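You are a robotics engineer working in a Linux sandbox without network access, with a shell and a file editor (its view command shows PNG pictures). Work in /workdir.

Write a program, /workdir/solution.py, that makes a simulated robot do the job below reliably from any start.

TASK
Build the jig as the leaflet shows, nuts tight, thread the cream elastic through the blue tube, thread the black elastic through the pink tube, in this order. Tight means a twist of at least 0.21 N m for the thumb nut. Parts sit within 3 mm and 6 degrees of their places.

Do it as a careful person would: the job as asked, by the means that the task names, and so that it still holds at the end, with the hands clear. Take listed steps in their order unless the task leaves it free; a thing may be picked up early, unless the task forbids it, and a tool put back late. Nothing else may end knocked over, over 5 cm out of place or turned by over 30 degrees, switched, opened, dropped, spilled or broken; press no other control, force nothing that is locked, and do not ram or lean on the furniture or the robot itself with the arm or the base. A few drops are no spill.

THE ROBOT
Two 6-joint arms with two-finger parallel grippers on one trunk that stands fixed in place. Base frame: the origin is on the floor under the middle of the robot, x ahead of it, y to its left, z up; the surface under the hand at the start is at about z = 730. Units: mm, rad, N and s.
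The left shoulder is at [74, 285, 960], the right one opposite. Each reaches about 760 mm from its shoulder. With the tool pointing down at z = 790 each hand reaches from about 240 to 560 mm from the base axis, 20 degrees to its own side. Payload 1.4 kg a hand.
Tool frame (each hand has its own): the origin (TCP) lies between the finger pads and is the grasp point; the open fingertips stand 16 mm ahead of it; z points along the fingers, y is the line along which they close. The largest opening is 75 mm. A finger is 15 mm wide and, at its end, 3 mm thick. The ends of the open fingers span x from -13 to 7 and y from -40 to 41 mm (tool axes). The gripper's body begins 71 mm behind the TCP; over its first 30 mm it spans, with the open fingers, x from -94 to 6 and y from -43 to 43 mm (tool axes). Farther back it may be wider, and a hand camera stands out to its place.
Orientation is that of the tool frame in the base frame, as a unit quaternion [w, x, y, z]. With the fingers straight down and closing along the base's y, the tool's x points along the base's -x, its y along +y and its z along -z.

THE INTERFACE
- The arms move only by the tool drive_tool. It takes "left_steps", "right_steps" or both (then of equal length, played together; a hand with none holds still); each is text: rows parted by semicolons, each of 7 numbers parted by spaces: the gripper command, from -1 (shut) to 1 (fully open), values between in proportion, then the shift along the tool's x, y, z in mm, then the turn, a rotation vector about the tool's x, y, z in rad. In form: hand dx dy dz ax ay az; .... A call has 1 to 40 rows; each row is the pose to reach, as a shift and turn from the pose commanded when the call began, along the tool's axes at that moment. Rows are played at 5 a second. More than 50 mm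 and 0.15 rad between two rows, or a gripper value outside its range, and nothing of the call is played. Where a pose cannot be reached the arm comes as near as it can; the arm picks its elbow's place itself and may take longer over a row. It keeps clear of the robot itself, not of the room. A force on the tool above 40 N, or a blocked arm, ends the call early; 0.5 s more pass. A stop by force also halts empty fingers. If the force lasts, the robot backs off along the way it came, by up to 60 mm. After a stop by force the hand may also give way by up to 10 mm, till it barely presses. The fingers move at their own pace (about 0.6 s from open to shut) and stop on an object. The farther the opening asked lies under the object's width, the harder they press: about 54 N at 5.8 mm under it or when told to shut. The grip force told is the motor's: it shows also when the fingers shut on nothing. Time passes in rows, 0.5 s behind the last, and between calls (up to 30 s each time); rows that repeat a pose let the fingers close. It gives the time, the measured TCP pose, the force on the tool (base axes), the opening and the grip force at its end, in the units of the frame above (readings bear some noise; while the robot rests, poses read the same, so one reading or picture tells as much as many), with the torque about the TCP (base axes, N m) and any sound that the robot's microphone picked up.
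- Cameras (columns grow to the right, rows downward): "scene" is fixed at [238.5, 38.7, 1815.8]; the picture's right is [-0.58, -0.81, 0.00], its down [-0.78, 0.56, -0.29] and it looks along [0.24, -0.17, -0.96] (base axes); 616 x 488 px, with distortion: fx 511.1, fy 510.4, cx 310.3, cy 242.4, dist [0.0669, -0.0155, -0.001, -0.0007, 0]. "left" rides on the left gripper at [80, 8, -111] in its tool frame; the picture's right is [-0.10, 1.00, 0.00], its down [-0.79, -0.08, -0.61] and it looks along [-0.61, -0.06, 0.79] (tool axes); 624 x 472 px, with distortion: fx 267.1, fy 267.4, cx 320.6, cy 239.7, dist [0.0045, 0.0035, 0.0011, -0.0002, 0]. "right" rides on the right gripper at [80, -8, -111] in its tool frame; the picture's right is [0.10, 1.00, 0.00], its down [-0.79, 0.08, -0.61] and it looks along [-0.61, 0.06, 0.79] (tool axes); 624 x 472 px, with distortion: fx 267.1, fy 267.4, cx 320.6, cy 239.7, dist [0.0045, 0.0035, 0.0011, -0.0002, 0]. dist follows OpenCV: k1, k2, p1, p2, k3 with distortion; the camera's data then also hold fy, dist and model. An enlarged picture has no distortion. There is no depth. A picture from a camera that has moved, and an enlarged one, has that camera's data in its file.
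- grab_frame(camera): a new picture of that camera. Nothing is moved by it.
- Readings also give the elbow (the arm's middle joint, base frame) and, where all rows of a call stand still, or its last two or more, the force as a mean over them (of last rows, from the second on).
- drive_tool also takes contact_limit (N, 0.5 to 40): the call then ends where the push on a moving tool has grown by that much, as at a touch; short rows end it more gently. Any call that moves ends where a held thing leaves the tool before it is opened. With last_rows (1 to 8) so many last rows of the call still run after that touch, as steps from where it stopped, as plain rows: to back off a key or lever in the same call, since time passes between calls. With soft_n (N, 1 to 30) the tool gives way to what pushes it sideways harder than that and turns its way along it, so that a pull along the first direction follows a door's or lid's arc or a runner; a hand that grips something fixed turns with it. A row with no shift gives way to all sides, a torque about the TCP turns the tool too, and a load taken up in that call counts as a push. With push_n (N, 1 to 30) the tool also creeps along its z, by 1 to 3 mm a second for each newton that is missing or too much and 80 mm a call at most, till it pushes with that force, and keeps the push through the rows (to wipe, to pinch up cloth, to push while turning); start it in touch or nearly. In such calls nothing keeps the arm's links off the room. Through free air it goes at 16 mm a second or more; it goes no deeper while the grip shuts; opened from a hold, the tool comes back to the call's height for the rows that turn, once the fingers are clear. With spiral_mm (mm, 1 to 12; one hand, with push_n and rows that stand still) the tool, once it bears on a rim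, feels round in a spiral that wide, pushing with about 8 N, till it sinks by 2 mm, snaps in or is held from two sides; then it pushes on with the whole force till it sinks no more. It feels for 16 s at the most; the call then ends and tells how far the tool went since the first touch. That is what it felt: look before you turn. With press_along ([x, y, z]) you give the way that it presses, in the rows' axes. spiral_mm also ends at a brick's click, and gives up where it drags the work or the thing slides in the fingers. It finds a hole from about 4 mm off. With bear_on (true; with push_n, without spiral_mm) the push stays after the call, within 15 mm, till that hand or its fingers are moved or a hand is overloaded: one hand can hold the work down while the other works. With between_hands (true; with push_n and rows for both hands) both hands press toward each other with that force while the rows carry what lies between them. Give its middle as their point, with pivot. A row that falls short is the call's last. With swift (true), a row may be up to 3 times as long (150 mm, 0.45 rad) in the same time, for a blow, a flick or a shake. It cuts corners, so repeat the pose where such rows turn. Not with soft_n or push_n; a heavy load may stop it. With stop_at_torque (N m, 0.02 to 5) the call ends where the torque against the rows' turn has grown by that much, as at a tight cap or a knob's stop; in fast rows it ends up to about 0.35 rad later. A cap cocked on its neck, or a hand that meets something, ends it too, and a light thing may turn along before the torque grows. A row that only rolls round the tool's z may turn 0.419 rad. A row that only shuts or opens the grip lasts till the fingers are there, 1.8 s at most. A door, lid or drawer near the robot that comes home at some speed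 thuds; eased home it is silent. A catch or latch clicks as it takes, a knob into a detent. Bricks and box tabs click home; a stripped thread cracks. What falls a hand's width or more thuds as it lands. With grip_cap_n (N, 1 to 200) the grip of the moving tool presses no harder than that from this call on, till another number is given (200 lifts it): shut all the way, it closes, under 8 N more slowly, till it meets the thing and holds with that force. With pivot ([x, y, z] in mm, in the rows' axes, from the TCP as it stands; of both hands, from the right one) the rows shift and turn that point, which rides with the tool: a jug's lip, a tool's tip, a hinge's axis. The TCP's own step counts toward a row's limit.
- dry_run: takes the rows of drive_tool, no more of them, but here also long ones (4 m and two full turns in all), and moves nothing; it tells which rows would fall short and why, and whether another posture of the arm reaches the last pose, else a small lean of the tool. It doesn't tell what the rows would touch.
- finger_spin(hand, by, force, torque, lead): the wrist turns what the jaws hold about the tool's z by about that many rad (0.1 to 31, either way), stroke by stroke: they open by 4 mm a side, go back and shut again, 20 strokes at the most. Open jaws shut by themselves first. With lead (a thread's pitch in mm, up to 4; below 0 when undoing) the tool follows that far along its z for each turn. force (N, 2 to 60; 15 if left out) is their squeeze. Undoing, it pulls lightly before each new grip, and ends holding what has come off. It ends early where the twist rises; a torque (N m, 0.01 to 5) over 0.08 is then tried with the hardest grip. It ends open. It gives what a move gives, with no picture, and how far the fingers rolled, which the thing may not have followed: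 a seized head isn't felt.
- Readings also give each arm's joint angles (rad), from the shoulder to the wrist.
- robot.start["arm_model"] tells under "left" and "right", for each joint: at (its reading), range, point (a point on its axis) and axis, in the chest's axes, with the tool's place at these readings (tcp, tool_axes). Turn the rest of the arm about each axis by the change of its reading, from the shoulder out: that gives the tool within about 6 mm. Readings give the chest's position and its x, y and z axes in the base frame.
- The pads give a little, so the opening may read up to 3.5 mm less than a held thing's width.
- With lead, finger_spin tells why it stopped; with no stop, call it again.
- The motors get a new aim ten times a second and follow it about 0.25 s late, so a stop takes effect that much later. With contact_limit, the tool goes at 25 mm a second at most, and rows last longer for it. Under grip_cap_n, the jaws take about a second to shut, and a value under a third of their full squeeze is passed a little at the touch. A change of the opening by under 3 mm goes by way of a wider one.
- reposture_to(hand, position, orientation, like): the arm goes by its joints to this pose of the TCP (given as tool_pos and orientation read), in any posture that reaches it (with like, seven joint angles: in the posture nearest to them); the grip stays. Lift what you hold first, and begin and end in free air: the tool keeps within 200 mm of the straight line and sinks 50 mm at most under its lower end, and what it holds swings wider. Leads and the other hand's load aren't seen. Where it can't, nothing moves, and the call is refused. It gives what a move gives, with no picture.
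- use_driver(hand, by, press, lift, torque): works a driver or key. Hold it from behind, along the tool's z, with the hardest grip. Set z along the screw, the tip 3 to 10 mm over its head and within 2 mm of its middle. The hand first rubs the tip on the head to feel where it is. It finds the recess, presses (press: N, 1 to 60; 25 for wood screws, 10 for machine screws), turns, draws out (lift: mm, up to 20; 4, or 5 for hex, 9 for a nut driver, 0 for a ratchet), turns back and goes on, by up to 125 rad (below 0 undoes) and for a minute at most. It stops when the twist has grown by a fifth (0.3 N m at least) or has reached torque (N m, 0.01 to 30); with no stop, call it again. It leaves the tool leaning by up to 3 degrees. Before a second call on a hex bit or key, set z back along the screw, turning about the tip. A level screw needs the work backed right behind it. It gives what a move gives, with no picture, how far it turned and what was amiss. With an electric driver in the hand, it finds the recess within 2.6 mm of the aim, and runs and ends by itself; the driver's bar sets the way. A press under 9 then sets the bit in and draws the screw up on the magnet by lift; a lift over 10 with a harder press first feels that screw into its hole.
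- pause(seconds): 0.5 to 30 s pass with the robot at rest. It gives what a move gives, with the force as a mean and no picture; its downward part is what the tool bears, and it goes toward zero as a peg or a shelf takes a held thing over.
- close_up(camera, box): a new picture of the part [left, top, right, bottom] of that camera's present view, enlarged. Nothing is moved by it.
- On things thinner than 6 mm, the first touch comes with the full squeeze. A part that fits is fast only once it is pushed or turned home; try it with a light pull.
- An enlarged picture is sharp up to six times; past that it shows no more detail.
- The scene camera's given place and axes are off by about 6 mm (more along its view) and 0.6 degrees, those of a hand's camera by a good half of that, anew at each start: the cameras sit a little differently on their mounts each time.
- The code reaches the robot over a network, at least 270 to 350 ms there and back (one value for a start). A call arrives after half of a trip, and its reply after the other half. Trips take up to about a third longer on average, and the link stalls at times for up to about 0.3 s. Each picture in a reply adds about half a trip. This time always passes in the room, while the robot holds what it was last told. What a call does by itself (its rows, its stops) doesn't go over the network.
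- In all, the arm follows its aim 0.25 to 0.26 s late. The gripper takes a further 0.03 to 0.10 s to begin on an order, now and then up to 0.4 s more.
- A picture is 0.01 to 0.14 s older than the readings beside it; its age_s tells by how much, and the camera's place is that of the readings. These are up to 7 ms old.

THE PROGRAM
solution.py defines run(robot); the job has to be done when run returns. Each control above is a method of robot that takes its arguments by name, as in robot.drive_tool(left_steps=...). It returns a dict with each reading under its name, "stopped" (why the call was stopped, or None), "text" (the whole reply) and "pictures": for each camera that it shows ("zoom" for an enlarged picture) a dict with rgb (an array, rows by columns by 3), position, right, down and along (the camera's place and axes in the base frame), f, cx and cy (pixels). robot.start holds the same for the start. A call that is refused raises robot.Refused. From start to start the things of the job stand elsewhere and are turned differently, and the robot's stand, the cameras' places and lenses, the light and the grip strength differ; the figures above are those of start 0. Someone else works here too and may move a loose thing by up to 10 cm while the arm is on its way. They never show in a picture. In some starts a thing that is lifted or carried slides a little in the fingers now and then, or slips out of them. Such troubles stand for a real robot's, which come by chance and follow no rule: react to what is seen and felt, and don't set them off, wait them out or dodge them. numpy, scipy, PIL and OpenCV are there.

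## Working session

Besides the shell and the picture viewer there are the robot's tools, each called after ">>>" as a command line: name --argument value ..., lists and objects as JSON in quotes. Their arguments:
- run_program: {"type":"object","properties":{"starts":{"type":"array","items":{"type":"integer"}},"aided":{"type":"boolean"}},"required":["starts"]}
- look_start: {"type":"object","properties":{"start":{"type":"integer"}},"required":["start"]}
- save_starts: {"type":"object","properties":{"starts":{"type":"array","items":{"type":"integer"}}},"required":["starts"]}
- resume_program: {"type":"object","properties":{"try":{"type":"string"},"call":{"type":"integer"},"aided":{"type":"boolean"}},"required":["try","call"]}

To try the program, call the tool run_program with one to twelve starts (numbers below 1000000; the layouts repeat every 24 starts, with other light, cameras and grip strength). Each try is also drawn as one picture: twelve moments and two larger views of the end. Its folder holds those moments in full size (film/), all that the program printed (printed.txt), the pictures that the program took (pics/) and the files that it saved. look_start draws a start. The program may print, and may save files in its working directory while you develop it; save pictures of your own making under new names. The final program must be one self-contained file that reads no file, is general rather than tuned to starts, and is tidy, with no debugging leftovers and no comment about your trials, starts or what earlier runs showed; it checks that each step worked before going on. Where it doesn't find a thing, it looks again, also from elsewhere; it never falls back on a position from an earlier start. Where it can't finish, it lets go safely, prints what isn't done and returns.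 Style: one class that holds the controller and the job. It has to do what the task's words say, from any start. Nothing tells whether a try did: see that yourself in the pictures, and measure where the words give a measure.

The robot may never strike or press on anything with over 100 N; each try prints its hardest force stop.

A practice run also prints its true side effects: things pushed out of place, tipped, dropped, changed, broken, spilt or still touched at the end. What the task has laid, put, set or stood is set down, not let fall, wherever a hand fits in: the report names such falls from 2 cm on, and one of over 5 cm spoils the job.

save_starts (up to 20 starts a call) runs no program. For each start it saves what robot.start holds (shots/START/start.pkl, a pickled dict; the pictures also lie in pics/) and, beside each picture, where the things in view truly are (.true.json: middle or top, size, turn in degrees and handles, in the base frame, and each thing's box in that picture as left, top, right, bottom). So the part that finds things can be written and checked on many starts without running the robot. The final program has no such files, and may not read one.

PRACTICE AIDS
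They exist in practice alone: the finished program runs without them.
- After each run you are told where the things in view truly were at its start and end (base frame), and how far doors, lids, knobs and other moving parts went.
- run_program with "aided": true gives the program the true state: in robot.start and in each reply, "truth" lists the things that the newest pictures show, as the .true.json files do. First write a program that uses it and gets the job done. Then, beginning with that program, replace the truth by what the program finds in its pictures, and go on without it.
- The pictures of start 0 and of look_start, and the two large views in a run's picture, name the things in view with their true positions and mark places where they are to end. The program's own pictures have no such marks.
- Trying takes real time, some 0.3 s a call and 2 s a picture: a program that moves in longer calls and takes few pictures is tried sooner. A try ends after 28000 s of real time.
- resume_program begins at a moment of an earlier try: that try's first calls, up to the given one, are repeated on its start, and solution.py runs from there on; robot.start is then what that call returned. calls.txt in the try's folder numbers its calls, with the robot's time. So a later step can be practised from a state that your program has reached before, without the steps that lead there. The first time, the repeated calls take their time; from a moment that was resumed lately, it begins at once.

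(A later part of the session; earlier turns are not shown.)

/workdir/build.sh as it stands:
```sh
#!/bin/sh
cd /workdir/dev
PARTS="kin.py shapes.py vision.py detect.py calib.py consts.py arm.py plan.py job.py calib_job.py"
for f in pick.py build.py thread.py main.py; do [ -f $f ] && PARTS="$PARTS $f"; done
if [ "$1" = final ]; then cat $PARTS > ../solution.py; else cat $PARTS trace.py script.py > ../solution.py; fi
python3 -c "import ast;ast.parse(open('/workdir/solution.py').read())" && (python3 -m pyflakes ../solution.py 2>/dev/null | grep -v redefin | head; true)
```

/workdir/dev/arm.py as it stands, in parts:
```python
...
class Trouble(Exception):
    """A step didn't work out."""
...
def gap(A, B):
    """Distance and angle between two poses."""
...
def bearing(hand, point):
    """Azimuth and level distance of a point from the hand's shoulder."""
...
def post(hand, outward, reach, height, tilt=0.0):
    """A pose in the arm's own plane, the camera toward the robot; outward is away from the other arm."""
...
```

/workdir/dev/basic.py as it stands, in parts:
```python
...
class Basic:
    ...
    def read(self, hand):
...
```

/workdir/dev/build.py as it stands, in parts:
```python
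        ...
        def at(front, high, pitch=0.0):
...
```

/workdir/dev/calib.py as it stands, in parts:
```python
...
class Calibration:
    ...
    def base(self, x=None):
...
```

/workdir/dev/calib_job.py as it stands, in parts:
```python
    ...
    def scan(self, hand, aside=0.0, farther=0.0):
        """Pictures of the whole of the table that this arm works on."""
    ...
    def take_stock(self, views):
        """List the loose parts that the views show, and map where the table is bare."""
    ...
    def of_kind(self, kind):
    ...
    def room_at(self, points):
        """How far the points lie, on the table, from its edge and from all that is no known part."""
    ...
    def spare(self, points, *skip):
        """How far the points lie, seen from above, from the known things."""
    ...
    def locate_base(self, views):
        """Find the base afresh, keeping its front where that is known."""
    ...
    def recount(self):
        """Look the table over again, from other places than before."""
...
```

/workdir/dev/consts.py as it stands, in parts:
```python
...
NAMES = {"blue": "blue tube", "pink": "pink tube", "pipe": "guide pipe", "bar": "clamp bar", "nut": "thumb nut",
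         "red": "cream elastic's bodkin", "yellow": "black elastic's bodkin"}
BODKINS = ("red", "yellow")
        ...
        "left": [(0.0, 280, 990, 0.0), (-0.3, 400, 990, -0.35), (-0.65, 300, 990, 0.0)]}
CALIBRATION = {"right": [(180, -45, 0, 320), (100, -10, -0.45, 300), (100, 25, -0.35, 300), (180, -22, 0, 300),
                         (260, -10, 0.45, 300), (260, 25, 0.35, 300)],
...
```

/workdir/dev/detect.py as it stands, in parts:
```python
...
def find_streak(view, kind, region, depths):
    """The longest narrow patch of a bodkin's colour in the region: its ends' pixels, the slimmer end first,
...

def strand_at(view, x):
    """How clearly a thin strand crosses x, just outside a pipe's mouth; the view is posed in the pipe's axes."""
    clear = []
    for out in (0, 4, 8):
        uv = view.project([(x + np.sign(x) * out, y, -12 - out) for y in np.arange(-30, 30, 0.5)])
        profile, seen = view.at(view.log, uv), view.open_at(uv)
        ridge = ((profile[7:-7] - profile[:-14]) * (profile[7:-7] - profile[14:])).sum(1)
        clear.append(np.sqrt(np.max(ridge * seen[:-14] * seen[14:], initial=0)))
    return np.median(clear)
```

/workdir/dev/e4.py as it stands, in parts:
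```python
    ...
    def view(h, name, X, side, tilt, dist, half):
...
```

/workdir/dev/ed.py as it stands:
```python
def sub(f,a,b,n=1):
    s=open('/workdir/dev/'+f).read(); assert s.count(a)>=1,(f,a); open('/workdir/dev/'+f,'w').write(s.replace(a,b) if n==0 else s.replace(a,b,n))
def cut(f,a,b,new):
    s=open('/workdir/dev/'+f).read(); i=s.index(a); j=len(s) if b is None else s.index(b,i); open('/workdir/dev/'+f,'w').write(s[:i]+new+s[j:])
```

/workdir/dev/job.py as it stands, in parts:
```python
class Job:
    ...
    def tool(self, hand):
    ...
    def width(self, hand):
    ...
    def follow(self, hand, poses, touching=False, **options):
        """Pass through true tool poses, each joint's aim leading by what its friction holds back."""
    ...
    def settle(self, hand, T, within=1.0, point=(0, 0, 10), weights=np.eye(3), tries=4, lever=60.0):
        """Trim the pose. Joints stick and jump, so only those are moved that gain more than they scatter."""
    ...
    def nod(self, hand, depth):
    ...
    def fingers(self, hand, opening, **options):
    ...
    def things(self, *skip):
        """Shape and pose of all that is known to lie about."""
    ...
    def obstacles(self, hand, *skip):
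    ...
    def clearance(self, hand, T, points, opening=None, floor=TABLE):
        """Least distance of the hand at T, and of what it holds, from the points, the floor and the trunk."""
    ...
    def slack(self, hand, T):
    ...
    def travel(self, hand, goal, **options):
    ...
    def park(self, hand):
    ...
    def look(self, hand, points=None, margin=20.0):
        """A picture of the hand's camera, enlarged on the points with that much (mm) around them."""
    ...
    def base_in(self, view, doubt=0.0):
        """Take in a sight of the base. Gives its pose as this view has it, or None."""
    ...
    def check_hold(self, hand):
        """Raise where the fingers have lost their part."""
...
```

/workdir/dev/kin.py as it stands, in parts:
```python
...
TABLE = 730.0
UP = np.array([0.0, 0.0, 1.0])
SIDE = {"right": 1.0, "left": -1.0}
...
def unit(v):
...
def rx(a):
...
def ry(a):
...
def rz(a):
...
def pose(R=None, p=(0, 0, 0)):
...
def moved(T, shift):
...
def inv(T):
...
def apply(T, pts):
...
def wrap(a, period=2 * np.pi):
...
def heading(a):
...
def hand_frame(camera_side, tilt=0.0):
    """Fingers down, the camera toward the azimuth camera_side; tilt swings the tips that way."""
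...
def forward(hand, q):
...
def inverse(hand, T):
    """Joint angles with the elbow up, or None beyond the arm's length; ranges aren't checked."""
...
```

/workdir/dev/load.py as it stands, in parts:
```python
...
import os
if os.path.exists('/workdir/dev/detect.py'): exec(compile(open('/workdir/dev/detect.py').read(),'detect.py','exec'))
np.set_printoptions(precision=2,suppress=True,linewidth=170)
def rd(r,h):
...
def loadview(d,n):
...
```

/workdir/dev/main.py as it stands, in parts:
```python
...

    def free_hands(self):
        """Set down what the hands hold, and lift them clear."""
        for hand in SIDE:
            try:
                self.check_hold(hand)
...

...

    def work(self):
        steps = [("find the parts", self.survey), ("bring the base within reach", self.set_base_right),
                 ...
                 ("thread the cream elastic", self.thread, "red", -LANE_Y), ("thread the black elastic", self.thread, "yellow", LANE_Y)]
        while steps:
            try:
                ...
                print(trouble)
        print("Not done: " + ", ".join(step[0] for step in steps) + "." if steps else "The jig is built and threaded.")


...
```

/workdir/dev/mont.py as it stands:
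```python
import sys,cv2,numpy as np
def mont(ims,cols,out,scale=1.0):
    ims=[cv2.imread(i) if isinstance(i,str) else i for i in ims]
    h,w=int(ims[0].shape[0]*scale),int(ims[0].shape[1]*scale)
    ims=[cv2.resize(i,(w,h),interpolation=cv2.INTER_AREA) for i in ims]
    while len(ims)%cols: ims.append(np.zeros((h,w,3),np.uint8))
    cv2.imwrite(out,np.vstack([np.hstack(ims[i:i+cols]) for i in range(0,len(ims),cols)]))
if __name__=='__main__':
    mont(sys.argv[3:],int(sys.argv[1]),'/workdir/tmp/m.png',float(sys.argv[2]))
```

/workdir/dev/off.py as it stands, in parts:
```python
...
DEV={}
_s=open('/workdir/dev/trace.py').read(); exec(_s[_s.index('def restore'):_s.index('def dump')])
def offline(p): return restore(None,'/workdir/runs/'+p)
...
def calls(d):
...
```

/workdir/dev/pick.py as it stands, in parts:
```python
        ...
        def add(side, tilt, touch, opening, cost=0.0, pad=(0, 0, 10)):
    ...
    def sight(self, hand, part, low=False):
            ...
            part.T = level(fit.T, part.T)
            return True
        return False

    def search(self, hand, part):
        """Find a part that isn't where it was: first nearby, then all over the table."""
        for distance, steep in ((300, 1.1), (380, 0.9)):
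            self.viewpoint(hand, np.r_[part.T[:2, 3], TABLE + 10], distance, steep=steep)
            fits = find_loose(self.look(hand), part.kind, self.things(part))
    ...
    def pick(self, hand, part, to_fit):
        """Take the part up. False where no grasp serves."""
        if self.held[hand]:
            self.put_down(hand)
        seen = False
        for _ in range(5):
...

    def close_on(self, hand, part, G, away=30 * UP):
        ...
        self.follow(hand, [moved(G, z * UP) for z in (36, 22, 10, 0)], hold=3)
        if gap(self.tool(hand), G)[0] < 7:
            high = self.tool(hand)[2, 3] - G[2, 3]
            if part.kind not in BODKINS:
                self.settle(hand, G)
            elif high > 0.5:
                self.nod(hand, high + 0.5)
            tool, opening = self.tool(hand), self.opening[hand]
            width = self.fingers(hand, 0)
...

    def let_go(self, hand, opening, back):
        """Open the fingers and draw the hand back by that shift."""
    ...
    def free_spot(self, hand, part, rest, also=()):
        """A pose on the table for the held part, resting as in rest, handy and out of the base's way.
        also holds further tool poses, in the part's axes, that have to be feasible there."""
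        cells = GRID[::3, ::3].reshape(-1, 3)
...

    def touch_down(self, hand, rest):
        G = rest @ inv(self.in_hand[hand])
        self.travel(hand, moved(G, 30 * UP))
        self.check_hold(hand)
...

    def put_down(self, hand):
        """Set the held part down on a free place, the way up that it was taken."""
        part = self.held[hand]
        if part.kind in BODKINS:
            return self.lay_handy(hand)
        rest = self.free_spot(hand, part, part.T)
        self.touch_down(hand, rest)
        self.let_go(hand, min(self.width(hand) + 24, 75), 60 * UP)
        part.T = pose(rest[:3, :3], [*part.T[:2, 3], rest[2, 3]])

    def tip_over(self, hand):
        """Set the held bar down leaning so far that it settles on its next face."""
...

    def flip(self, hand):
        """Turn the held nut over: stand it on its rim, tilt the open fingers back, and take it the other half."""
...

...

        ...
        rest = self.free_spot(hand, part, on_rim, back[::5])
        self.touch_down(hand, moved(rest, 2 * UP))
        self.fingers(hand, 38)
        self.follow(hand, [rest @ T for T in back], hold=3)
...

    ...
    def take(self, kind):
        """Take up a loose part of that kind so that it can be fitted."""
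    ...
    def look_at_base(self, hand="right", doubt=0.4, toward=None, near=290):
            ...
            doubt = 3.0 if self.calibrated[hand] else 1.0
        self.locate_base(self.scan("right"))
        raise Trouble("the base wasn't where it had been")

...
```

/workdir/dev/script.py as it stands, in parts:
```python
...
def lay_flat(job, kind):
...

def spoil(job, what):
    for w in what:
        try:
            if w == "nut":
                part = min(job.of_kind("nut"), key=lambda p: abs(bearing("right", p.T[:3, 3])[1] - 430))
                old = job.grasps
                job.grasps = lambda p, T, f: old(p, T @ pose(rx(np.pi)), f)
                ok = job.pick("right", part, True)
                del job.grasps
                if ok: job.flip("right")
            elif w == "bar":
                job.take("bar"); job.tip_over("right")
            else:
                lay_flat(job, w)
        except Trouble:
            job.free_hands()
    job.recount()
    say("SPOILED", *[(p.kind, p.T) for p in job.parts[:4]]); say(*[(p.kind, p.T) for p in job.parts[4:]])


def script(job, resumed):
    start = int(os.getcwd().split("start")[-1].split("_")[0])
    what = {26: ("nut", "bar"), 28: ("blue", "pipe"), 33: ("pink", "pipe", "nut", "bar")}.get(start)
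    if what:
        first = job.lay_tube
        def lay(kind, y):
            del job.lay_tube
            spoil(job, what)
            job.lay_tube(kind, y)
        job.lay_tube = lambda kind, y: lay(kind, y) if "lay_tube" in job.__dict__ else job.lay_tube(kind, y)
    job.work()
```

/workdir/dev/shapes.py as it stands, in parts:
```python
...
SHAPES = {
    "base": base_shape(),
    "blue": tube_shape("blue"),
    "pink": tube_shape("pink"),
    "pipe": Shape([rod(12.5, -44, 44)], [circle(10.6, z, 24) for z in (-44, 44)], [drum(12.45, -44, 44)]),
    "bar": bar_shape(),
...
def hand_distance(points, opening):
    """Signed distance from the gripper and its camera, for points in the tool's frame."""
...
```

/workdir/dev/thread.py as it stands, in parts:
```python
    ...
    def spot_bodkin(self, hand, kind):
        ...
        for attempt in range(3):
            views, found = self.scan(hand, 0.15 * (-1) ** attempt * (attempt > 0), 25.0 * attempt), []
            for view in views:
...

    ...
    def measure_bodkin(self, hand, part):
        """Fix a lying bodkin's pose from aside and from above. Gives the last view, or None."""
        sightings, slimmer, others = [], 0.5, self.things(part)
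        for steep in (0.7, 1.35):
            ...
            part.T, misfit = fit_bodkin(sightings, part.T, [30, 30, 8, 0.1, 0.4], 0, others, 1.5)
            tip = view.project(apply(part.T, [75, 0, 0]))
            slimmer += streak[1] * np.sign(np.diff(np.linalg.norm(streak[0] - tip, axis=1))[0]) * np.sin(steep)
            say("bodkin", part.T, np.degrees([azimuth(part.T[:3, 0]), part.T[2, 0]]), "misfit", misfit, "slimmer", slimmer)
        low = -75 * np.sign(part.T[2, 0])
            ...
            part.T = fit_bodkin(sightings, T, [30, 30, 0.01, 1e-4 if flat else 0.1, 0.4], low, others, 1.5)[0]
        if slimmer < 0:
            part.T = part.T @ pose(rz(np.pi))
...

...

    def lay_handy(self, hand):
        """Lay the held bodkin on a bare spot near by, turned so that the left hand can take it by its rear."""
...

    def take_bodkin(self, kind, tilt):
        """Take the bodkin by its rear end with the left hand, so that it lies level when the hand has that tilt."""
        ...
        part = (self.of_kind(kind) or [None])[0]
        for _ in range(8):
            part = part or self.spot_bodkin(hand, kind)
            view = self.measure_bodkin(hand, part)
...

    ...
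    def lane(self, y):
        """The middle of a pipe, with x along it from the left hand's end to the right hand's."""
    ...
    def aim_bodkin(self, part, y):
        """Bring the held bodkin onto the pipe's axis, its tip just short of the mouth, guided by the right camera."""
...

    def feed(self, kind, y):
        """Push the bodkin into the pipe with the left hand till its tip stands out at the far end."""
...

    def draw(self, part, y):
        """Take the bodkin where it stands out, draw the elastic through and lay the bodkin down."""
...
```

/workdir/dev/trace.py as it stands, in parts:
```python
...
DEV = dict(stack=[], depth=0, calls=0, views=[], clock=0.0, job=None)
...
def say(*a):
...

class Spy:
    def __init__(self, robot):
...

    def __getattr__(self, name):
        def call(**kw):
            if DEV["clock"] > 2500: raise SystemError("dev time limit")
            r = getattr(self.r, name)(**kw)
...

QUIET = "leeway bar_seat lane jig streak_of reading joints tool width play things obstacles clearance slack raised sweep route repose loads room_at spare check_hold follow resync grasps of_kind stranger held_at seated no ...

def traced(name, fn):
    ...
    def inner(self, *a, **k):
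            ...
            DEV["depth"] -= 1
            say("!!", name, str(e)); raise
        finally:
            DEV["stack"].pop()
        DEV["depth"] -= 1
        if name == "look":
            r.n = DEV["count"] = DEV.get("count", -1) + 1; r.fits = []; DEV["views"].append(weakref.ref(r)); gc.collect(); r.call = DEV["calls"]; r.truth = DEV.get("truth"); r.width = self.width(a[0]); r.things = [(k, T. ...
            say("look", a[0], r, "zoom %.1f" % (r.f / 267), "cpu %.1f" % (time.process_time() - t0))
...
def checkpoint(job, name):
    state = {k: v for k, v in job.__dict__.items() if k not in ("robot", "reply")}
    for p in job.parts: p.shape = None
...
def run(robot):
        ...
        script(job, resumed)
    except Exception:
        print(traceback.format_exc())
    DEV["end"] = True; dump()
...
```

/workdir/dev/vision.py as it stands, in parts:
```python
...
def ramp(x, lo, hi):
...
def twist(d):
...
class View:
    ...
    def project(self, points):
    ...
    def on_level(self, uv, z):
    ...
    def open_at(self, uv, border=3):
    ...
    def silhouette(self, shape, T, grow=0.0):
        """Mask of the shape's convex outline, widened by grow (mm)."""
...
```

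```bash
cd /workdir; grep -l "446.1 #188       settle\|380.0 #161       settle" runs/031_start*/log.txt; cat > tmp/settle.py <<'E'
exec(open('/workdir/dev/off.py').read())
import re
for d in sorted(glob.glob('/workdir/runs/031_*')):
    L=open(d+'/log.txt').read()
    for m in re.finditer(r' *(\S+) #\d+ +settle right \[(\S+) (\S+) (\S+)\|z (\S+) (\S+) (\S+)\].* -> (\S+)\n',L):
        if float(m[8])>5 and float(m[4])<830:
            C=calls(d); i=[k for k,c in enumerate(C) if abs(c[2].get('clock',0)-float(m[1]))<0.06][0]
            j=i
            while C[j][3]==['settle']: j-=1
            print(d[-8:],m[0].strip()[:120])
            prev=None
            for n,kw,r,st in C[j:i+1]:
                T=rd(r,'right'); q=inverse('right',T)
                row=np.array(kw['right_steps'].split(';')[-1].split(),float)[1:]
                dq=(inverse('right',forward('right',prev)@twist(row))-prev)*1e3 if prev is not None else 0
                print('  ',st,T[:3,3],'cmd',np.round(dq),'got',np.round((q-prev)*1e3) if prev is not None else '',np.array(r['right_contact_force'])); prev=q
E
python3 tmp/settle.py
```

```text
runs/031_start6/log.txt
runs/031_start7/log.txt
1_start0 138.5 #45       settle right [579.2 -439.7 752.3|z 0.00 -0.82 -0.57] off [ 4.4 -0.3  3.2] 0.7deg F [ 1.5  0.4 -0.1] w 71
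   ['close_on'] [ 594.2 -441.9  759.5] cmd 0 got  [-0.1  0.4  1.6]
   ['settle'] [ 592.5 -441.4  753.8] cmd [ -0.  -0.   0.  -1. -24.  20.] got [  0.   6.  10. -10.  -3.   5.] [-0.4  0.5  1. ]
   ['settle'] [ 596.5 -441.8  762.7] cmd [  0.   1. -42.  35.  -4.   0.] got [  0.  -6. -23.  17.   2.  -1.] [-4.9 -0.4  1.1]
   ['settle'] [ 591.5 -441.3  753. ] cmd [ -0.   0.  39. -32.  -6.  -0.] got [ 0. 11. 15. -5. -1.  6.] [-4.7 -0.4 -0.4]
   ['settle'] [ 599.  -441.   761.1] cmd [  0.   2. -46.  33.  -4.   0.] got [ -0.   7. -48.  21.  -6.  -2.] [ 1.5  0.4 -0.1]
1_start6 380.0 #161       settle right [508.6 -583.4 748.3|z -0.00 -0.00 -1.00] off [ 5.  -3.1  3.5] 1.9deg F [-3.8  2.5  0.6] w 
   ['close_on'] [ 510.  -582.3  753.4] cmd 0 got  [ 1.  -0.6  0. ]
   ['settle'] [ 509.2 -583.2  751.7] cmd [ -0.  -0.   6. -15.  27.   7.] got [-1. -0.  7. -6.  4.  6.] [-1.3  1.1  1.2]
   ['settle'] [ 511.  -586.2  749.6] cmd [  0.   0.  -0. -10.   7.   0.] got [ -1.   9. -11.  -9.   6.  -1.] [-0.7  0.1  1.2]
   ['settle'] [ 509.5 -584.7  751.9] cmd [ -0.   1. -31.  32.  -0.  -0.] got [ 1. -6.  3. 10.  0.  1.] [-4.   3.   1.2]
   ['settle'] [ 515.3 -589.2  755. ] cmd [  0.   0.  -0. -24.  -0.   0.] got [  0.  13. -38.   2.   2.  -0.] [-3.8  2.5  0.6]
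1_start7 446.1 #188       settle right [338.6 -373.8 748.0|z -0.00 -0.00 -1.00] off [ 8.2 -2.6 -0.1] 2.8deg F [ 1.4 -0.3 -1.5] w 
   ['close_on'] [ 337.2 -375.9  745.9] cmd 0 got  [-0.6  0.   3.2]
   ['settle'] [ 338.6 -375.9  746.5] cmd [  0. -39.  -0. -19.  -2.  -0.] got [ 2.  0. -5.  2.  0. -3.] [-0.4  0.   0.5]
   ['settle'] [ 340.2 -376.1  746.6] cmd [  0.  -5.  -0. -16.   0.  20.] got [-1. -2.  2. -8. -4.  3.] [0.3 0.2 1.2]
   ['settle'] [ 341.5 -376.4  746.2] cmd [  0.  -4.  -0. -11.  -0.  -0.] got [ 1.  0.  1. -7.  2.  3.] [0.5 0.5 1.6]
   ['settle'] [ 352.  -380.1  747.5] cmd [  0.  -5.  -0.  -5.  -0. -21.] got [ -2.  -9.   1. -40.  -4.  -7.] [ 1.4 -0.3 -1.5]
1_start8 412.7 #168       settle right [606.1 -403.0 813.8|z 0.23 -0.88 -0.42] off [7.6 1.3 7.1] 2.0deg F [-4.  -1.4  0.5] w 54.7
   ['close_on'] [ 625.7 -402.5  827.9] cmd 0 got  [-0.6  0.   0.8]
   ['settle'] [ 625.5 -402.4  827.4] cmd [  0.   0.  -0.   1. -30.   1.] got [-0. -2.  5. -5. -2. -1.] [ 0.1 -0.3  0.9]
   ['settle'] [ 625.  -400.8  822.8] cmd [  0.   0.  -0.  -4. -15. -23.] got [  1.   6.  -0.   1. -11.  -6.] [-2.3 -0.5  1.3]
   ['settle'] [ 624.2 -397.8  820.6] cmd [ 15.   1.  -1. -11.  33.  -0.] got [ 6.  3.  3. -1.  4. -0.] [-3.9 -0.6  0.8]
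   ['settle'] [ 633.9 -398.4  833.8] cmd [ -0.   1. -34.   1.  17.  24.] got [  0.  -1. -34.  -3.  12.  15.] [-4.  -1.4  0.5]
```

```bash
cd /workdir/dev; python3 - <<'E'
from ed import *
cut('detect.py','def strand_at(view, x):',None,'''def strand_across(view, lines):
    """How clearly a thin strand crosses these lines of points, which lie half a mm apart."""
    clear = []
    for points in lines:
        uv = view.project(points)
        profile, seen = view.at(view.log, uv), view.open_at(uv)
        ridge = ((profile[7:-7] - profile[:-14]) * (profile[7:-7] - profile[14:])).sum(1)
        clear.append(np.sqrt(np.max(ridge * seen[:-14] * seen[14:], initial=0)))
    return np.median(clear)


def strand_at(view, x):
    """How clearly the elastic crosses x, just outside a pipe's mouth; the view is posed in the pipe's axes."""
    return strand_across(view, [[(x + np.sign(x) * out, y, -12 - out) for y in np.arange(-30, 30, 0.5)] for out in (0, 4, 8)])


def tip_ahead(view, T, streak):
    """Evidence that the bodkin's tip is at T's +x end: the tip is slimmer, and the elastic leaves the other end."""
    pixels, slimmer = streak
    signs = (1, -1) if (pixels[0] - pixels[1]) @ np.subtract(*view.project(apply(T, [[75, 0, 0], [-75, 0, 0]]))) > 0 else (-1, 1)
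    evidence, shown = 0.0, 0
    for pixel, sign in zip(pixels, signs):
        end = pose(T[:3, :3] @ rz(np.pi * (sign < 0)), view.on_level(pixel, apply(T, [75 * sign, 0, 0])[2]))
        if view.open_at(view.project(apply(end, [[0, 0, 0], [8, 0, 0]]))).all():
            arcs = [apply(end, [r * heading(a) for a in np.arange(-1.5, 1.5, 0.5 / r)]) for r in (8, 11, 14)]
            evidence += sign * (2 - 4 * ramp(strand_across(view, arcs), 0.1, 0.6))
            shown += 1
    return evidence + (shown == 2) * signs[0] * min(slimmer, 4) * unit(view.cam[:3, 3] - T[:3, 3])[2]
''')
sub('thread.py','''        sightings, slimmer, others = [], 0.5, self.things(part)''','''        sightings, ahead, others = [], 0.5, self.things(part)''')
sub('thread.py','''            tip = view.project(apply(part.T, [75, 0, 0]))
            slimmer += streak[1] * np.sign(np.diff(np.linalg.norm(streak[0] - tip, axis=1))[0]) * np.sin(steep)
''','''            ahead += tip_ahead(view, part.T, streak)
''')
sub('thread.py','"slimmer", slimmer)','"slimmer", ahead)')
sub('thread.py','        if slimmer < 0:','        if ahead < 0:')
cut('thread.py','    def lay_handy(self, hand):','    def take_bodkin(','''    def handy_spot(self, hand, part):
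        """A bare spot near by for the held bodkin, turned as far as may be to how the left hand takes it. Or None."""
        points, ranked = self.obstacles(hand), []
        low = apply(inv(self.in_hand[hand]), [0, 0, 16])[2]
        for x in range(300, 540, 20):
            for y in range(-40, 220, 20):
                for yaw in np.radians(np.arange(-180, 180, 20)):
                    T = pose(rz(yaw), [x, y, TABLE + max(2.5, -low)])
                    line = apply(T, [(s, 0, 0) for s in range(-90, 80, 15)])
                    room, askew = min(self.room_at(line).min(), 30), max(abs(wrap(yaw + np.radians(70))) - 0.55, 0)
                    if room >= 15:
                        cost = 0.1 * gap(T, part.T)[0] + 10 * gap(T, part.T)[1] - room
                        if askew:
                            cost += 40 + 30 * askew + 0.3 * max(bearing(hand, T[:3, 3])[1] - 420, 0)
                        ranked.append((cost, askew, T, line))
        for _, askew, T, line in sorted(ranked, key=lambda r: r[0]):
            G, again = T @ inv(self.in_hand[hand]), T @ pose(hand_frame(np.pi, -0.75), [-70, 0, 15])
            if (min(self.slack(hand, G), self.slack(hand, moved(G, 40 * UP))) > 0.06 and (askew or self.slack(hand, again) > 0.25)
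                    and self.spare(line, part).min() > 25 and self.clearance(hand, G, points, 30, TABLE - 20) > 8):
                return T
        return None

''')
sub('thread.py','                self.lay_handy(hand)\n','                self.put_down(hand)\n')
sub('thread.py','        for _ in range(8):\n            part = part or','        for _ in range(10):\n            part = part or')
cut('thread.py','    def feed(self, kind, y):','    def draw(self','''    def push_bodkin(self, y):
        """Push the aimed bodkin along the pipe. Where it catches, it is drawn back: False."""
        hand = "left"
        L, points = self.lane(y), self.obstacles(hand)
        start = (inv(L) @ self.tool(hand) @ self.in_hand[hand])[0, 3]
        way = [L @ pose(None, [x, 0, -1.5]) @ inv(self.in_hand[hand]) for x in np.arange(start, 12, 2.0)]
        way = [G for G in way if hand_distance(apply(inv(G), points), self.width(hand)).min() > 2]
        first = [way[1], way[1]]
        for leg in np.array_split(way, 5):
            done, first = self.follow(hand, first + list(leg[::-4][::-1]), hold=3), []
            self.check_hold(hand)
            short = (leg[-1][:3, 3] - self.tool(hand)[:3, 3]) @ L[:3, 0]
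            say("pushed", inv(L) @ self.tool(hand) @ self.in_hand[hand], "short", short, np.array(self.reply["left_contact_force"]))
            if not done or short > 9:
                self.line(hand, moved(way[0], -15 * L[:3, 0]))
                return False
        return True

    def feed(self, kind, y):
        """Push the bodkin into the pipe with the left hand till its tip stands out at the far end."""
        hand = "left"
        self.park("right")
        tilt = max((-0.68, -0.62, -0.74, -0.8), key=lambda t: min(
            0.25, *(self.slack(hand, self.lane(y) @ pose(hand_frame(np.pi, t), [x, 0, 10])) for x in (-225, -60))))
        part = self.take_bodkin(kind, tilt)
        for _ in range(3):
            self.aim_bodkin(part, y)
            self.travel("right", post("right", 0.1, 290, 960), hold=0)
            if self.push_bodkin(y):
                self.nod(hand, 4)
                self.let_go(hand, 22, 45 * UP - 45 * self.lane(y)[:3, 0])
                return self.fed.add(kind)
        raise Trouble("the " + NAMES[kind] + " didn't go into the pipe")

''')
sub('pick.py','''        if gap(self.tool(hand), G)[0] < 7:
            high = self.tool(hand)[2, 3] - G[2, 3]
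            if part.kind not in BODKINS:
                self.settle(hand, G)
            elif high > 0.5:
                self.nod(hand, high + 0.5)
            tool, opening''','''        if gap(self.tool(hand), G)[0] < 7 and part.kind not in BODKINS:
            self.settle(hand, G, 1.5, tries=2)
        if gap(self.tool(hand), G)[0] < 7:
            high = self.tool(hand)[2, 3] - G[2, 3]
            if part.kind in BODKINS and high > -1.5:
                self.nod(hand, high + 2.5)
            tool, opening''')
sub('pick.py','''        also holds further tool poses, in the part's axes, that have to be feasible there."""''','''        also holds further tool poses, in the part's axes, that have to be feasible there. Or None."""''')
sub('pick.py','''                    return T
        raise Trouble("no free place for the " + NAMES[part.kind])

    def touch_down(self, hand, rest):
''','''                    return T
        return None

    def touch_down(self, hand, rest):
        if rest is None:
            raise Trouble("no free place for the " + NAMES[self.held[hand].kind])
''')
cut('pick.py','    def put_down(self, hand):','    def tip_over(','''    def put_down(self, hand):
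        """Set the held part down the way up that it was taken: on a free place, else back where it was."""
        part = self.held[hand]
        rest = self.handy_spot(hand, part) if part.kind in BODKINS else self.free_spot(hand, part, part.T)
        rest = part.T if rest is None else rest
        self.touch_down(hand, rest)
        self.let_go(hand, self.width(hand) + (18 if part.kind in BODKINS else 24), 60 * UP)
        part.T = pose(rest[:3, :3], [*part.T[:2, 3], rest[2, 3]])

''')
sub('pick.py','''        self.touch_down(hand, moved(rest, 2 * UP))
''','''        self.touch_down(hand, rest, 2.0)
''')
sub('pick.py','def touch_down(self, hand, rest):','def touch_down(self, hand, rest, short=0.0):')
sub('pick.py','''        G = rest @ inv(self.in_hand[hand])
        self.travel(hand, moved(G, 30 * UP))''','''        G = moved(rest @ inv(self.in_hand[hand]), short * UP)
        self.travel(hand, moved(G, 30 * UP))''')
cut('main.py','    def free_hands(self):','    def work(self):','''    def free_hand(self, hand):
        """Set down what the hand holds, and lift it clear."""
        self.check_hold(hand)
        if self.held[hand] and self.held[hand].kind in self.fed:
            return self.let_go(hand, 26, 50 * UP)
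        if self.tool(hand)[2, 3] < TABLE + (160 if self.held[hand] else 130):
            if not self.held[hand] and 3 < self.width(hand) and self.opening[hand] < 1:
                self.fingers(hand, self.width(hand) + 12)
            self.line(hand, moved(self.tool(hand), 45 * UP))
        if self.held[hand]:
            self.put_down(hand)

    def attempt(self, step, *args):
        """Do a step. Where it goes wrong, say why: False."""
        try:
            step(*args)
        except Exception as trouble:
            print(trouble)
            return False
        return True

    def persist(self, step, *args):
        """Do a step; where it goes wrong, tidy up and begin it again. False where that doesn't help."""
        for _ in range(6):
            if self.attempt(step, *args):
                return True
            for hand in SIDE:
                self.attempt(self.free_hand, hand)
        return False

''')
cut('main.py','        while steps:','        print("Not done','''        while steps and self.persist(*steps[0][1:]):
            steps.pop(0)
        for hand in SIDE:
            if self.held[hand]:
                self.attempt(self.touch_down, hand, self.held[hand].T)
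                self.attempt(self.let_go, hand, self.width(hand) + 20, 60 * UP)
            self.attempt(self.park, hand)
''')
sub('trace.py','raise SystemError("dev time limit")','raise DevStop("dev time limit")')
sub('trace.py','class Spy:','class DevStop(BaseException): pass\n\n\nclass Spy:')
sub('trace.py','''            say("!!", name, str(e)); raise
''','''            say("!!", name, str(e)); raise
        except Exception as e:
            DEV["depth"] -= 1
            if not hasattr(e, "told"): e.told = 1; print("!! BUG", traceback.format_exc())
            raise
''')
sub('trace.py','    except Exception:\n        print(traceback.format_exc())','    except BaseException:\n        print(traceback.format_exc())')
sub('trace.py','persist accept','persist attempt accept')
sub('trace.py','if k not in ("robot", "reply")}','if k not in ("robot", "reply") and not callable(v)}')
cut('script.py','def spoil(job, what):',None,'''def spoil(job, what):
    for w in what:
        try:
            if w == "nut":
                part = min(job.of_kind("nut"), key=lambda p: abs(bearing("right", p.T[:3, 3])[1] - 430))
                old = job.grasps
                job.grasps = lambda p, T, f: old(p, T @ pose(rx(np.pi)), f)
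                try: ok = job.pick("right", part, True)
                finally: del job.grasps
                if ok: job.flip("right")
            elif w == "bar":
                job.take("bar"); job.tip_over("right")
            else:
                lay_flat(job, w)
        except Exception:
            print(traceback.format_exc()); job.attempt(job.free_hand, "right")
    job.attempt(job.recount)
    say("SPOILED", *[(p.kind, p.T) for p in job.parts[:4]]); say(*[(p.kind, p.T) for p in job.parts[4:]])


def script(job, resumed):
    start = int(os.getcwd().split("start")[-1].split("_")[0])
    todo = [{26: ("nut", "bar"), 28: ("blue", "pipe"), 33: ("pink", "pipe", "nut", "bar"), 35: ("bar", "nut", "pipe", "blue")}.get(start)]
    lay = Job.lay_tube
    def lay_tube(self, kind, y):
        if todo[0]: what, todo[0] = todo[0], None; spoil(self, what)
        lay(self, kind, y)
    Job.lay_tube = lay_tube
    job.work()
''')
E
grep -n "free_hands\|lay_handy" *.py; cd ..; cat > tmp/tipcue3.py <<'E'
exec(open('/workdir/dev/off.py').read())
rows=pickle.load(open('/workdir/tmp/tiprows.pkl','rb'))
out=[]
for d,n,k,x in rows[40:]:
    v=loadview(d,n); yaw=x[3] if x[3]<0 else x[3]-180
    T=pose(rz(np.radians(yaw))@ry(-np.radians(x[4])*(1 if x[3]<0 else -1)),x[:3])
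    depths=apply(inv(v.cam)@T,[[75,0,0],[-75,0,0]])[:,2]
    st=find_streak(v,k,v.silhouette(SHAPES[k],T,30),np.maximum(depths,80))
    a=tip_ahead(v,T,st); b=tip_ahead(v,T@pose(rz(np.pi)),st); assert abs(a+b)<0.3,(a,b)
    out.append(a)
    if a<1.9: print(d[-11:],n,k,'%.1f'%a)
print(np.sort(out))
E
python3 tmp/tipcue3.py; cat dev/calib_job.py
```

```text
/027_start5 20 red 1.1
/028_start5 13 red 1.0
/028_start5 32 yellow -2.0
/031_start6 141 yellow -6.1
/031_start6 142 yellow -6.9
[-6.86 -6.12 -2.    0.97  1.15  2.    2.    2.    2.    2.    2.    2.    2.    2.    2.    2.    2.    2.16  3.34  3.41  3.45  3.6   3.62  3.71  4.18  4.73  4.87  4.97
  4.98  5.12  5.14  5.19  5.23  5.35  5.36  5.43  5.47  5.51  5.61  5.61  5.62  5.63  5.64  5.65  5.69  5.69  5.7   5.7   5.71  5.71  5.71  5.73  5.76  5.77  5.81  5.83
  5.83  5.85  5.86  5.88  6.05  6.07  6.13  6.18  6.2   6.27  6.3   6.3   6.32  6.33  6.33  6.35  6.35  6.36  6.38  6.39  6.39  6.43  6.5   6.51  6.53  6.55  6.57  6.61
  6.66  6.87  6.89  6.89  6.91  6.93  6.95  6.96  7.03  7.06  7.07  7.08  7.25  7.28  7.28  7.29  7.32  7.49  7.52  7.59  7.62  7.63  7.63  7.65  7.68  7.73  7.79  7.85
  7.97  7.99]

    # ------------------------------------------------------------ getting to know the table

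    def scan(self, hand, aside=0.0, farther=0.0):
        """Pictures of the whole of the table that this arm works on."""
        self.opening[hand], views = 0.0, []
        for outward, reach, height, tilt in SCAN[hand]:
            self.travel(hand, post(hand, outward + aside, reach + farther, height, tilt))
            views.append(self.look(hand))
        return views

    def calibrate(self, hand):
        """See the base from many sides."""
        self.opening[hand], seen = 0.0, 0
        for side, tilt, lean, distance in CALIBRATION[hand]:
            target = self.cal.base()[:3, 3] + 35 * UP
            ahead, points = bearing(hand, target)[0], self.obstacles(hand)
            for aside, up, over, farther in LEEWAYS:
                T = look_pose(hand, target, ahead + SIDE[hand] * np.radians(side + aside), np.radians(max(tilt + up, -62)),
                              distance + farther, SIDE[hand] * (lean + over))
                if self.slack(hand, T) > 0.04 and self.clearance(hand, T, points) > 25:
                    self.travel(hand, T)
                    view = self.look(hand, apply(self.cal.base(), SHAPES["base"].corners), 35 if seen < 3 else 15)
                    seen += self.base_in(view, 1.0 if seen < 3 else 0.4) is not None
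                    break
        if seen < 3:
            if hand == "left":
                self.park(hand)
                self.look_at_base(doubt=1.0)
            raise Trouble("the base wasn't seen often enough")
        self.calibrated[hand] = True

    def find_tips(self, hand):
        """Measure where the fingertips lie in the camera's picture, with bare table behind them."""
        self.opening[hand], found, choices = 75.0, 0, []
        tips = np.array([(x, y, 15.0) for x in (-8, 20) for y in (-52, -38, -24, 24, 38, 52)])
        for outward in np.arange(-0.9, 0.9, 0.12):
            for reach, height, tilt in ((300, 900, 0), (380, 900, 0), (300, 900, 0.3), (380, 900, 0.3), (300, 960, 0.2)):
                T = post(hand, outward, reach, height, tilt)
                eye, ahead = apply(T, [80, 0, -111]), apply(T, tips)
                behind = [eye + (ahead - eye) * (z - eye[2]) / (ahead[:, 2:] - eye[2]) for z in (TABLE, TABLE + 45)]
                room = min(self.room_at(np.vstack(behind)).min(), self.spare(np.vstack(behind)).min(), 25)
                choices.append((0.02 * gap(T, self.tool(hand))[0] - room, T))
        for _, T in sorted(choices, key=lambda c: c[0])[:5]:
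            if self.slack(hand, T) > 0.04 and self.clearance(hand, T, self.obstacles(hand), 75) > 20:
                self.travel(hand, T, hold=4)
                view = self.look(hand, apply(self.tool(hand), tips), 8)
                point = find_fingertips(view, self.width(hand))
                if point is not None and self.cal.see_point(hand, point, TIP * [1, 0, 1], 0.5) < 5:
                    return

    def take_stock(self, views):
        """List the loose parts that the views show, and map where the table is bare."""
        for view in views:
            self.repose(view)
        self.parts = [p for p in self.parts if p.seat is not None or p in self.held.values()]
        fixed = self.things()
        for kind, count in KIT.items():
            ranked = []
            if sum(p.kind == kind for p in self.parts) < count:
                for fit in (fit for view in views for fit in find_loose(view, kind, fixed)):
                    shares = [colour_match(view, kind, fit.T, fixed)[0] for view in views]
                    ranked.append((fit.score + np.nanmean(shares) + 0.2 * fit.cover, fit.T))
            for merit, T in sorted(ranked, key=lambda r: -r[0]):
                apart = all(shape.distance(apply(inv(at), T[:3, 3:].T))[0] > 4 for shape, at in self.things())
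                if merit > 0.9 and apart and len(self.of_kind(kind)) < count and self.stranger(kind, T, 34):
                    self.parts.append(Part(kind, T))
        self.map_table(views)

    def of_kind(self, kind):
        return [p for p in self.parts if p.kind == kind]

    def stranger(self, kind, T, apart, *skip):
        """Whether no listed part of that kind lies so near to T."""
        return all(gap(p.T, T)[0] > apart for p in self.of_kind(kind) if p not in skip)

    def map_table(self, views):
        bare, hidden, other = (np.zeros(GRID.shape[:2], bool) for _ in range(3))
        for view in views:
            known = np.zeros(view.own.shape, bool)
            for shape, T in self.things():
                known |= view.silhouette(shape, T, 10)
            uv = view.project(GRID)
            inside = view.open_at(uv) & (apply(inv(view.cam), GRID)[..., 2] > 50)
            green = view.at(view.colour("table"), uv) > 0.3
            bare |= inside & green
            hidden |= inside & view.at(known, uv)
            other |= inside & ~green & ~view.at(known, uv)
        hand = views[0].hand
        self.free[hand] = cv2.medianBlur((bare | hidden & ~other).astype(np.uint8), 3) > 0
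        self.room = 5 * cv2.distanceTransform((self.free["left"] | self.free["right"]).astype(np.uint8), cv2.DIST_L2, 5)
        shut = cv2.erode((other & ~bare).astype(np.uint8), np.ones((13, 5), np.uint8), anchor=(2, 0)) > 0
        shut &= (GRID[..., 0] > 620) & (GRID[..., 1] < 240)
        foot = np.array([GRID[column.argmax(), j] for j, column in enumerate(shut.T) if column.any()]).reshape(-1, 3)
        self.fixtures[hand] = np.vstack([foot + [0.25 * z + 10, 0, z] for z in range(0, 270, 12)])

    def room_at(self, points):
        """How far the points lie, on the table, from its edge and from all that is no known part."""
        ij = np.rint((np.asarray(points)[..., :2] - GRID[0, 0, :2]) / 5).astype(int)
        ij = np.clip(ij, 0, np.array(self.room.shape) - 1)
        return self.room[ij[..., 0], ij[..., 1]]

    def spare(self, points, *skip):
        """How far the points lie, seen from above, from the known things."""
        cloud = np.vstack([apply(T, shape.cloud[::5]) for shape, T in self.things(*skip)] + [np.zeros((1, 3))])
        return cKDTree(cloud[:, :2]).query(np.asarray(points)[..., :2])[0]

    def locate_base(self, views):
        """Find the base afresh, keeping its front where that is known."""
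        for view in sorted(views, key=lambda v: -v.colour("wood")[40:300, 150:474].sum()):
            self.repose(view)
            fit = spot_base(view, self.jig(), azimuth(self.cal.base()[:3, 0]), self.calibrated[view.hand])
            if fit is not None:
                self.cal.set_base(fit.T)
                self.base_known = True
                self.base_in(view)
                return
        raise Trouble("the base wasn't found")

    def survey(self):
        self.park("left")
        views = self.scan("right")
        self.locate_base(views)
        self.take_stock(views)
        self.calibrate("right")
        self.take_stock(views)
        self.find_tips("right")
        if len(self.parts) < sum(KIT.values()):
            self.recount()

    def read_front(self):
        """Look squarely at an end of the base, to be sure which of them bears the FRONT label."""
        for end in robot_side(self.cal.base()) + np.array([0, np.pi]):
            toward = azimuth(self.cal.base()[:3, 0]) + end
            self.viewpoint("right", self.cal.base()[:3, 3] + 50 * heading(toward) + 25 * UP, 260, toward, 0.65)
            view = self.look("right", apply(self.cal.base(), SHAPES["base"].corners))
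            base = self.base_in(view, 0.4)
            front = 0 if base is None else front_evidence(view, base, self.things("base"), 0.5)
            if abs(front) > 0.7:
                self.cal.x[32] += np.pi * (front < 0)
                self.front_known = True
                return

    def recount(self):
        """Look the table over again, from other places than before."""
        self.rounds += 1
        views = self.scan("right", 0.13 * (-1) ** self.rounds, 25.0 * (self.rounds % 3 - 1))
        self.locate_base(views)
        self.take_stock(views)
```

```bash
cd /workdir; grep -v "travel\|fingers" runs/031_start8/log.txt | sed -n 1,48p | cut -c1-200; grep -n "def spot_base" -A48 dev/detect.py; python3 dev/show.py r031_start8 0 1 2 3 -s 0.75 -c 4
```

```text
   0.0 #0  work
   0.0 #0   survey
   0.0 #0    park left
   3.2 #1    scan right
   5.2 #3     look right v0 zoom 1.0 cpu 0.1
   7.8 #5     look right v1 zoom 1.0 cpu 0.1
  11.0 #7     look right v2 zoom 1.0 cpu 0.1
  13.7 #9     look right v3 zoom 1.0 cpu 0.1
  13.7 #9    scan -> (v0,v1,v2,v3)
  13.7 #9    locate_base (v0,v1,v2,v3)
  13.7 #9     base_in v0 -> [ 1.4 -1.3 -1.1 -0.3 -0.4 -0. ] fit(0.44 n456 c1.00 [674.1 -147.4 723.1|z -0.01 0.05 1.00]) cpu 1.1
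  13.7 #9    take_stock (v0,v1,v2,v3)
  13.7 #9     map_table (v0,v1,v2,v3)
  13.7 #9    calibrate right
  27.2 #11     look right v4 zoom 2.2 cpu 0.1
  27.2 #11     base_in v4 1.00 -> None fit(0.32 n445 c0.97 [626.4 -115.2 747.2|z -0.06 -0.01 1.00]) cpu 3.0
  34.5 #13     look right v5 zoom 2.2 cpu 0.1
  34.5 #13     base_in v5 1.00 -> None fit(0.24 n346 c0.80 [634.6 -127.0 734.1|z 0.01 0.07 1.00]) cpu 3.1
  40.9 #15     look right v6 zoom 2.1 cpu 0.1
  40.9 #15     base_in v6 1.00 -> None fit(0.26 n349 c0.81 [619.8 -117.3 715.1|z -0.03 -0.04 1.00]) cpu 3.0
  49.0 #17     look right v7 zoom 2.1 cpu 0.1
  49.0 #17     base_in v7 1.00 -> None fit(0.29 n435 c0.95 [634.8 -116.5 735.8|z 0.01 0.05 1.00]) cpu 3.1
  56.3 #19     look right v8 zoom 2.1 cpu 0.1
  56.3 #19     base_in v8 1.00 -> [ 2.6 -3.1  3.5 -0.6 -0.6 -0. ] fit(0.81 n360 c0.84 [611.7 -113.4 756.7|z -0.04 -0.07 1.00]) cpu 1.6
  61.0 #21     look right v9 zoom 2.0 cpu 0.1
  61.0 #21     base_in v9 1.00 -> [ 1.8  0.6 -1.  -0.1 -0.6 -0.5] fit(0.81 n421 c1.00 [597.5 -116.5 724.9|z 0.00 -0.01 1.00]) cpu 1.3
  61.0 #21    !! calibrate the base wasn't seen often enough
  61.0 #21   !! survey the base wasn't seen often enough
the base wasn't seen often enough
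  61.0 #21   free_hands
  61.0 #21   survey
  61.0 #21    park left
  64.1 #22    scan right
  69.7 #24     look right v10 zoom 1.0 cpu 0.1
  72.3 #26     look right v11 zoom 1.0 cpu 0.1
  75.5 #28     look right v12 zoom 1.0 cpu 0.1
  78.3 #30     look right v13 zoom 1.0 cpu 0.1
  78.3 #30    scan -> (v10,v11,v12,v13)
  78.3 #30    locate_base (v10,v11,v12,v13)
  78.3 #30     base_in v10 -> [ 0.8 -4.2  5.9 -1.  -0.1 -0.1] fit(0.84 n442 c0.96 [603.9 -124.0 745.2|z -0.04 0.00 1.00]) cpu 0.7
  78.3 #30    take_stock (v10,v11,v12,v13)
  78.3 #30     map_table (v10,v11,v12,v13)
  78.3 #30    calibrate right
  91.6 #32     look right v14 zoom 2.2 cpu 0.1
  91.6 #32     base_in v14 1.00 -> [ 1.7 -4.9  4.6 -0.9 -0.2  0. ] fit(0.84 n455 c1.00 [601.0 -126.7 737.7|z -0.03 0.00 1.00]) cpu 1.6
  97.7 #34     look right v15 zoom 2.2 cpu 0.1
  97.7 #34     base_in v15 1.00 -> [ 0.9 -1.7  0.2 -0.2 -0.1 -0.1] fit(0.79 n404 c0.96 [597.5 -126.5 731.3|z -0.01 -0.00 1.00]) cpu 1.5
 102.2 #36     look right v16 zoom 2.0 cpu 0.1
114:def spot_base(view, shape, yaw, calibrated):
115-    """Fit of the base, turned by a quarter turn at most from yaw, with no guess of its place; or None."""
116-    tries, tubes = [], [(rider.colour, inv(back)[:3, 3]) for rider, back in shape.riders if rider.colour in ("blue", "pink")]
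117-    for colour, anchor in tubes or [("wood", 30 * UP)]:
118-        for mask, middle in blobs(view, colour, 800 if tubes else 3000):
119-            for turn in yaw + np.arange(-9, 9) * np.pi / 18:
120-                T = pose(rz(turn), view.on_level(middle, TABLE + anchor[2]) - rz(turn) @ anchor)
121-                drawn = view.silhouette(shape, T) & (view.own == 0)
122-                if (drawn & (view.colour("table") > 0.5)).sum() < 0.25 * drawn.sum() if tubes else (
123-                        (drawn & mask).sum() > 0.3 * (drawn | mask).sum()):
124-                    tries.append(best_shift(view, shape.bare, T, 20 if tubes else 35, (), calibrated))
125-    best = Fit(None)
126-    for _, T in sorted(tries, key=lambda t: -t[0])[:4]:
127-        best = max(best, find_base(view, shape, T, 1.0, (), calibrated), key=lambda f: f.score)
128-        if best.score > 0.7:
129-            break
130-    return best if best.score > 0.55 and best.cover > (0.2 if tubes else 0.6) else None
131-
132-
133-def front_evidence(view, T, others=(), squarely=0.3):
134-    """Up to 1 where the white FRONT label is on the -y side of the base posed so, down to -1 where on +y.
135-    A face counts where it is seen that squarely."""
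136-    for s in (-1, 1):
137-        face = np.array([(x, s * 80.2, z) for x in np.linspace(-58, 58, 59) for z in (13, 15, 17)])
138-        points, eye = apply(T, face), view.cam[:3, 3]
139-        uv = view.project(points)
140-        seen = view.open_at(uv)
141-        for other, place in others:
142-            seen &= ~other.hides(apply(inv(place), points), apply(inv(place), eye), -2)
143-        middle, ends = seen & (np.abs(face[:, 0]) < 29), [seen & (side * face[:, 0] > 38) for side in (-1, 1)]
144-        ends = [end for end in ends if end.sum() > 15]
145-        if s * unit(eye - points.mean(0)) @ T[:3, 1] > squarely and middle.sum() > 40 and ends:
146-            warmth = view.at(view.log[..., 0] - view.log[..., 2], uv)
147-            paler = min(np.median(warmth[end]) for end in ends) - np.median(warmth[middle])
148-            return -s * np.clip((paler - 0.2) / 0.12, -1, 1)
149-    return 0.0
150-
151-
152-def find_streak(view, kind, region, depths):
153-    """The longest narrow patch of a bodkin's colour in the region: its ends' pixels, the slimmer end first,
154-    and how much slimmer (mm) that is. None where there is none."""
155-    scale = view.f / np.mean(depths)
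156-    mask = ((view.colour(kind) > 0.5) & (view.own == 0)).astype(np.uint8)
157-    mask = cv2.morphologyEx(mask, cv2.MORPH_CLOSE, np.ones((3, 3), np.uint8))
158-    disc = cv2.getStructuringElement(cv2.MORPH_ELLIPSE, (int(17 * view.f / np.min(depths)) | 1,) * 2)
159-    mask &= region & ~cv2.dilate(cv2.morphologyEx(mask, cv2.MORPH_OPEN, disc), np.ones((5, 5), np.uint8)).astype(bool)
160-    count, label, stats, _ = cv2.connectedComponentsWithStats(mask)
161-    patches = [np.argwhere(label == i)[:, ::-1] / scale for i in range(1, count) if stats[i, 4] > 6 * scale ** 2 + 3]
162-    narrow = [p for p in patches if len(p) > 50 * scale ** 2 and 0.6 < np.sqrt(np.linalg.eigvalsh(np.cov(p.T))[0]) < 4.5]
```

View /workdir/tmp/m.png

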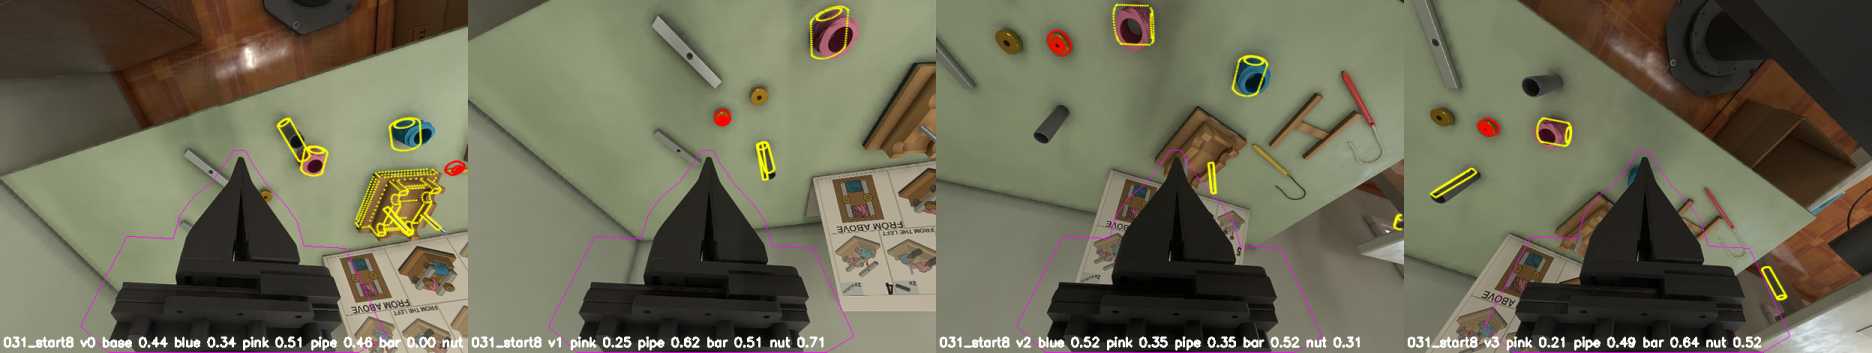

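```bash
cd /workdir/dev; python3 - <<'E'
from ed import *
sub('calib_job.py','''                    seen += self.base_in(view, 1.0 if seen < 3 else 0.4) is not None
''','''                    if self.base_in(view, 1.0 if seen < 3 else 0.4) is not None:
                        seen += 1
                    elif hand == "right" and not seen:
                        self.attempt(self.locate_base, [self.look(hand)])
''')
sub('calib_job.py','''    def survey(self):
        self.park("left")
        views = self.scan("right")
        self.locate_base(views)
''','''    def overview(self):
        """Look the table over with the right hand, each time from other places, and find the base."""
        views = self.scan("right", *SCAN_SHIFTS[self.rounds % len(SCAN_SHIFTS)])
        self.rounds += 1
        self.locate_base(views)
        return views

    def survey(self):
        self.park("left")
        views = self.overview()
''')
cut('calib_job.py','    def recount(self):',None,'''    def recount(self):
        self.take_stock(self.overview())
''')
sub('pick.py','        self.locate_base(self.scan("right"))\n','        self.overview()\n')
sub('consts.py','CALIBRATION = ','SCAN_SHIFTS = ((0, 0), (-0.13, 0), (0.13, 25), (-0.13, -25), (0.13, -25), (-0.13, 25))\nCALIBRATION = ')
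sub('thread.py','self.scan(hand, 0.15 * (-1) ** attempt * (attempt > 0), 25.0 * attempt), []','self.scan(hand, *SCAN_SHIFTS[attempt]), []')
E
cd ..; ./build.sh
```

```text
(no output)
```

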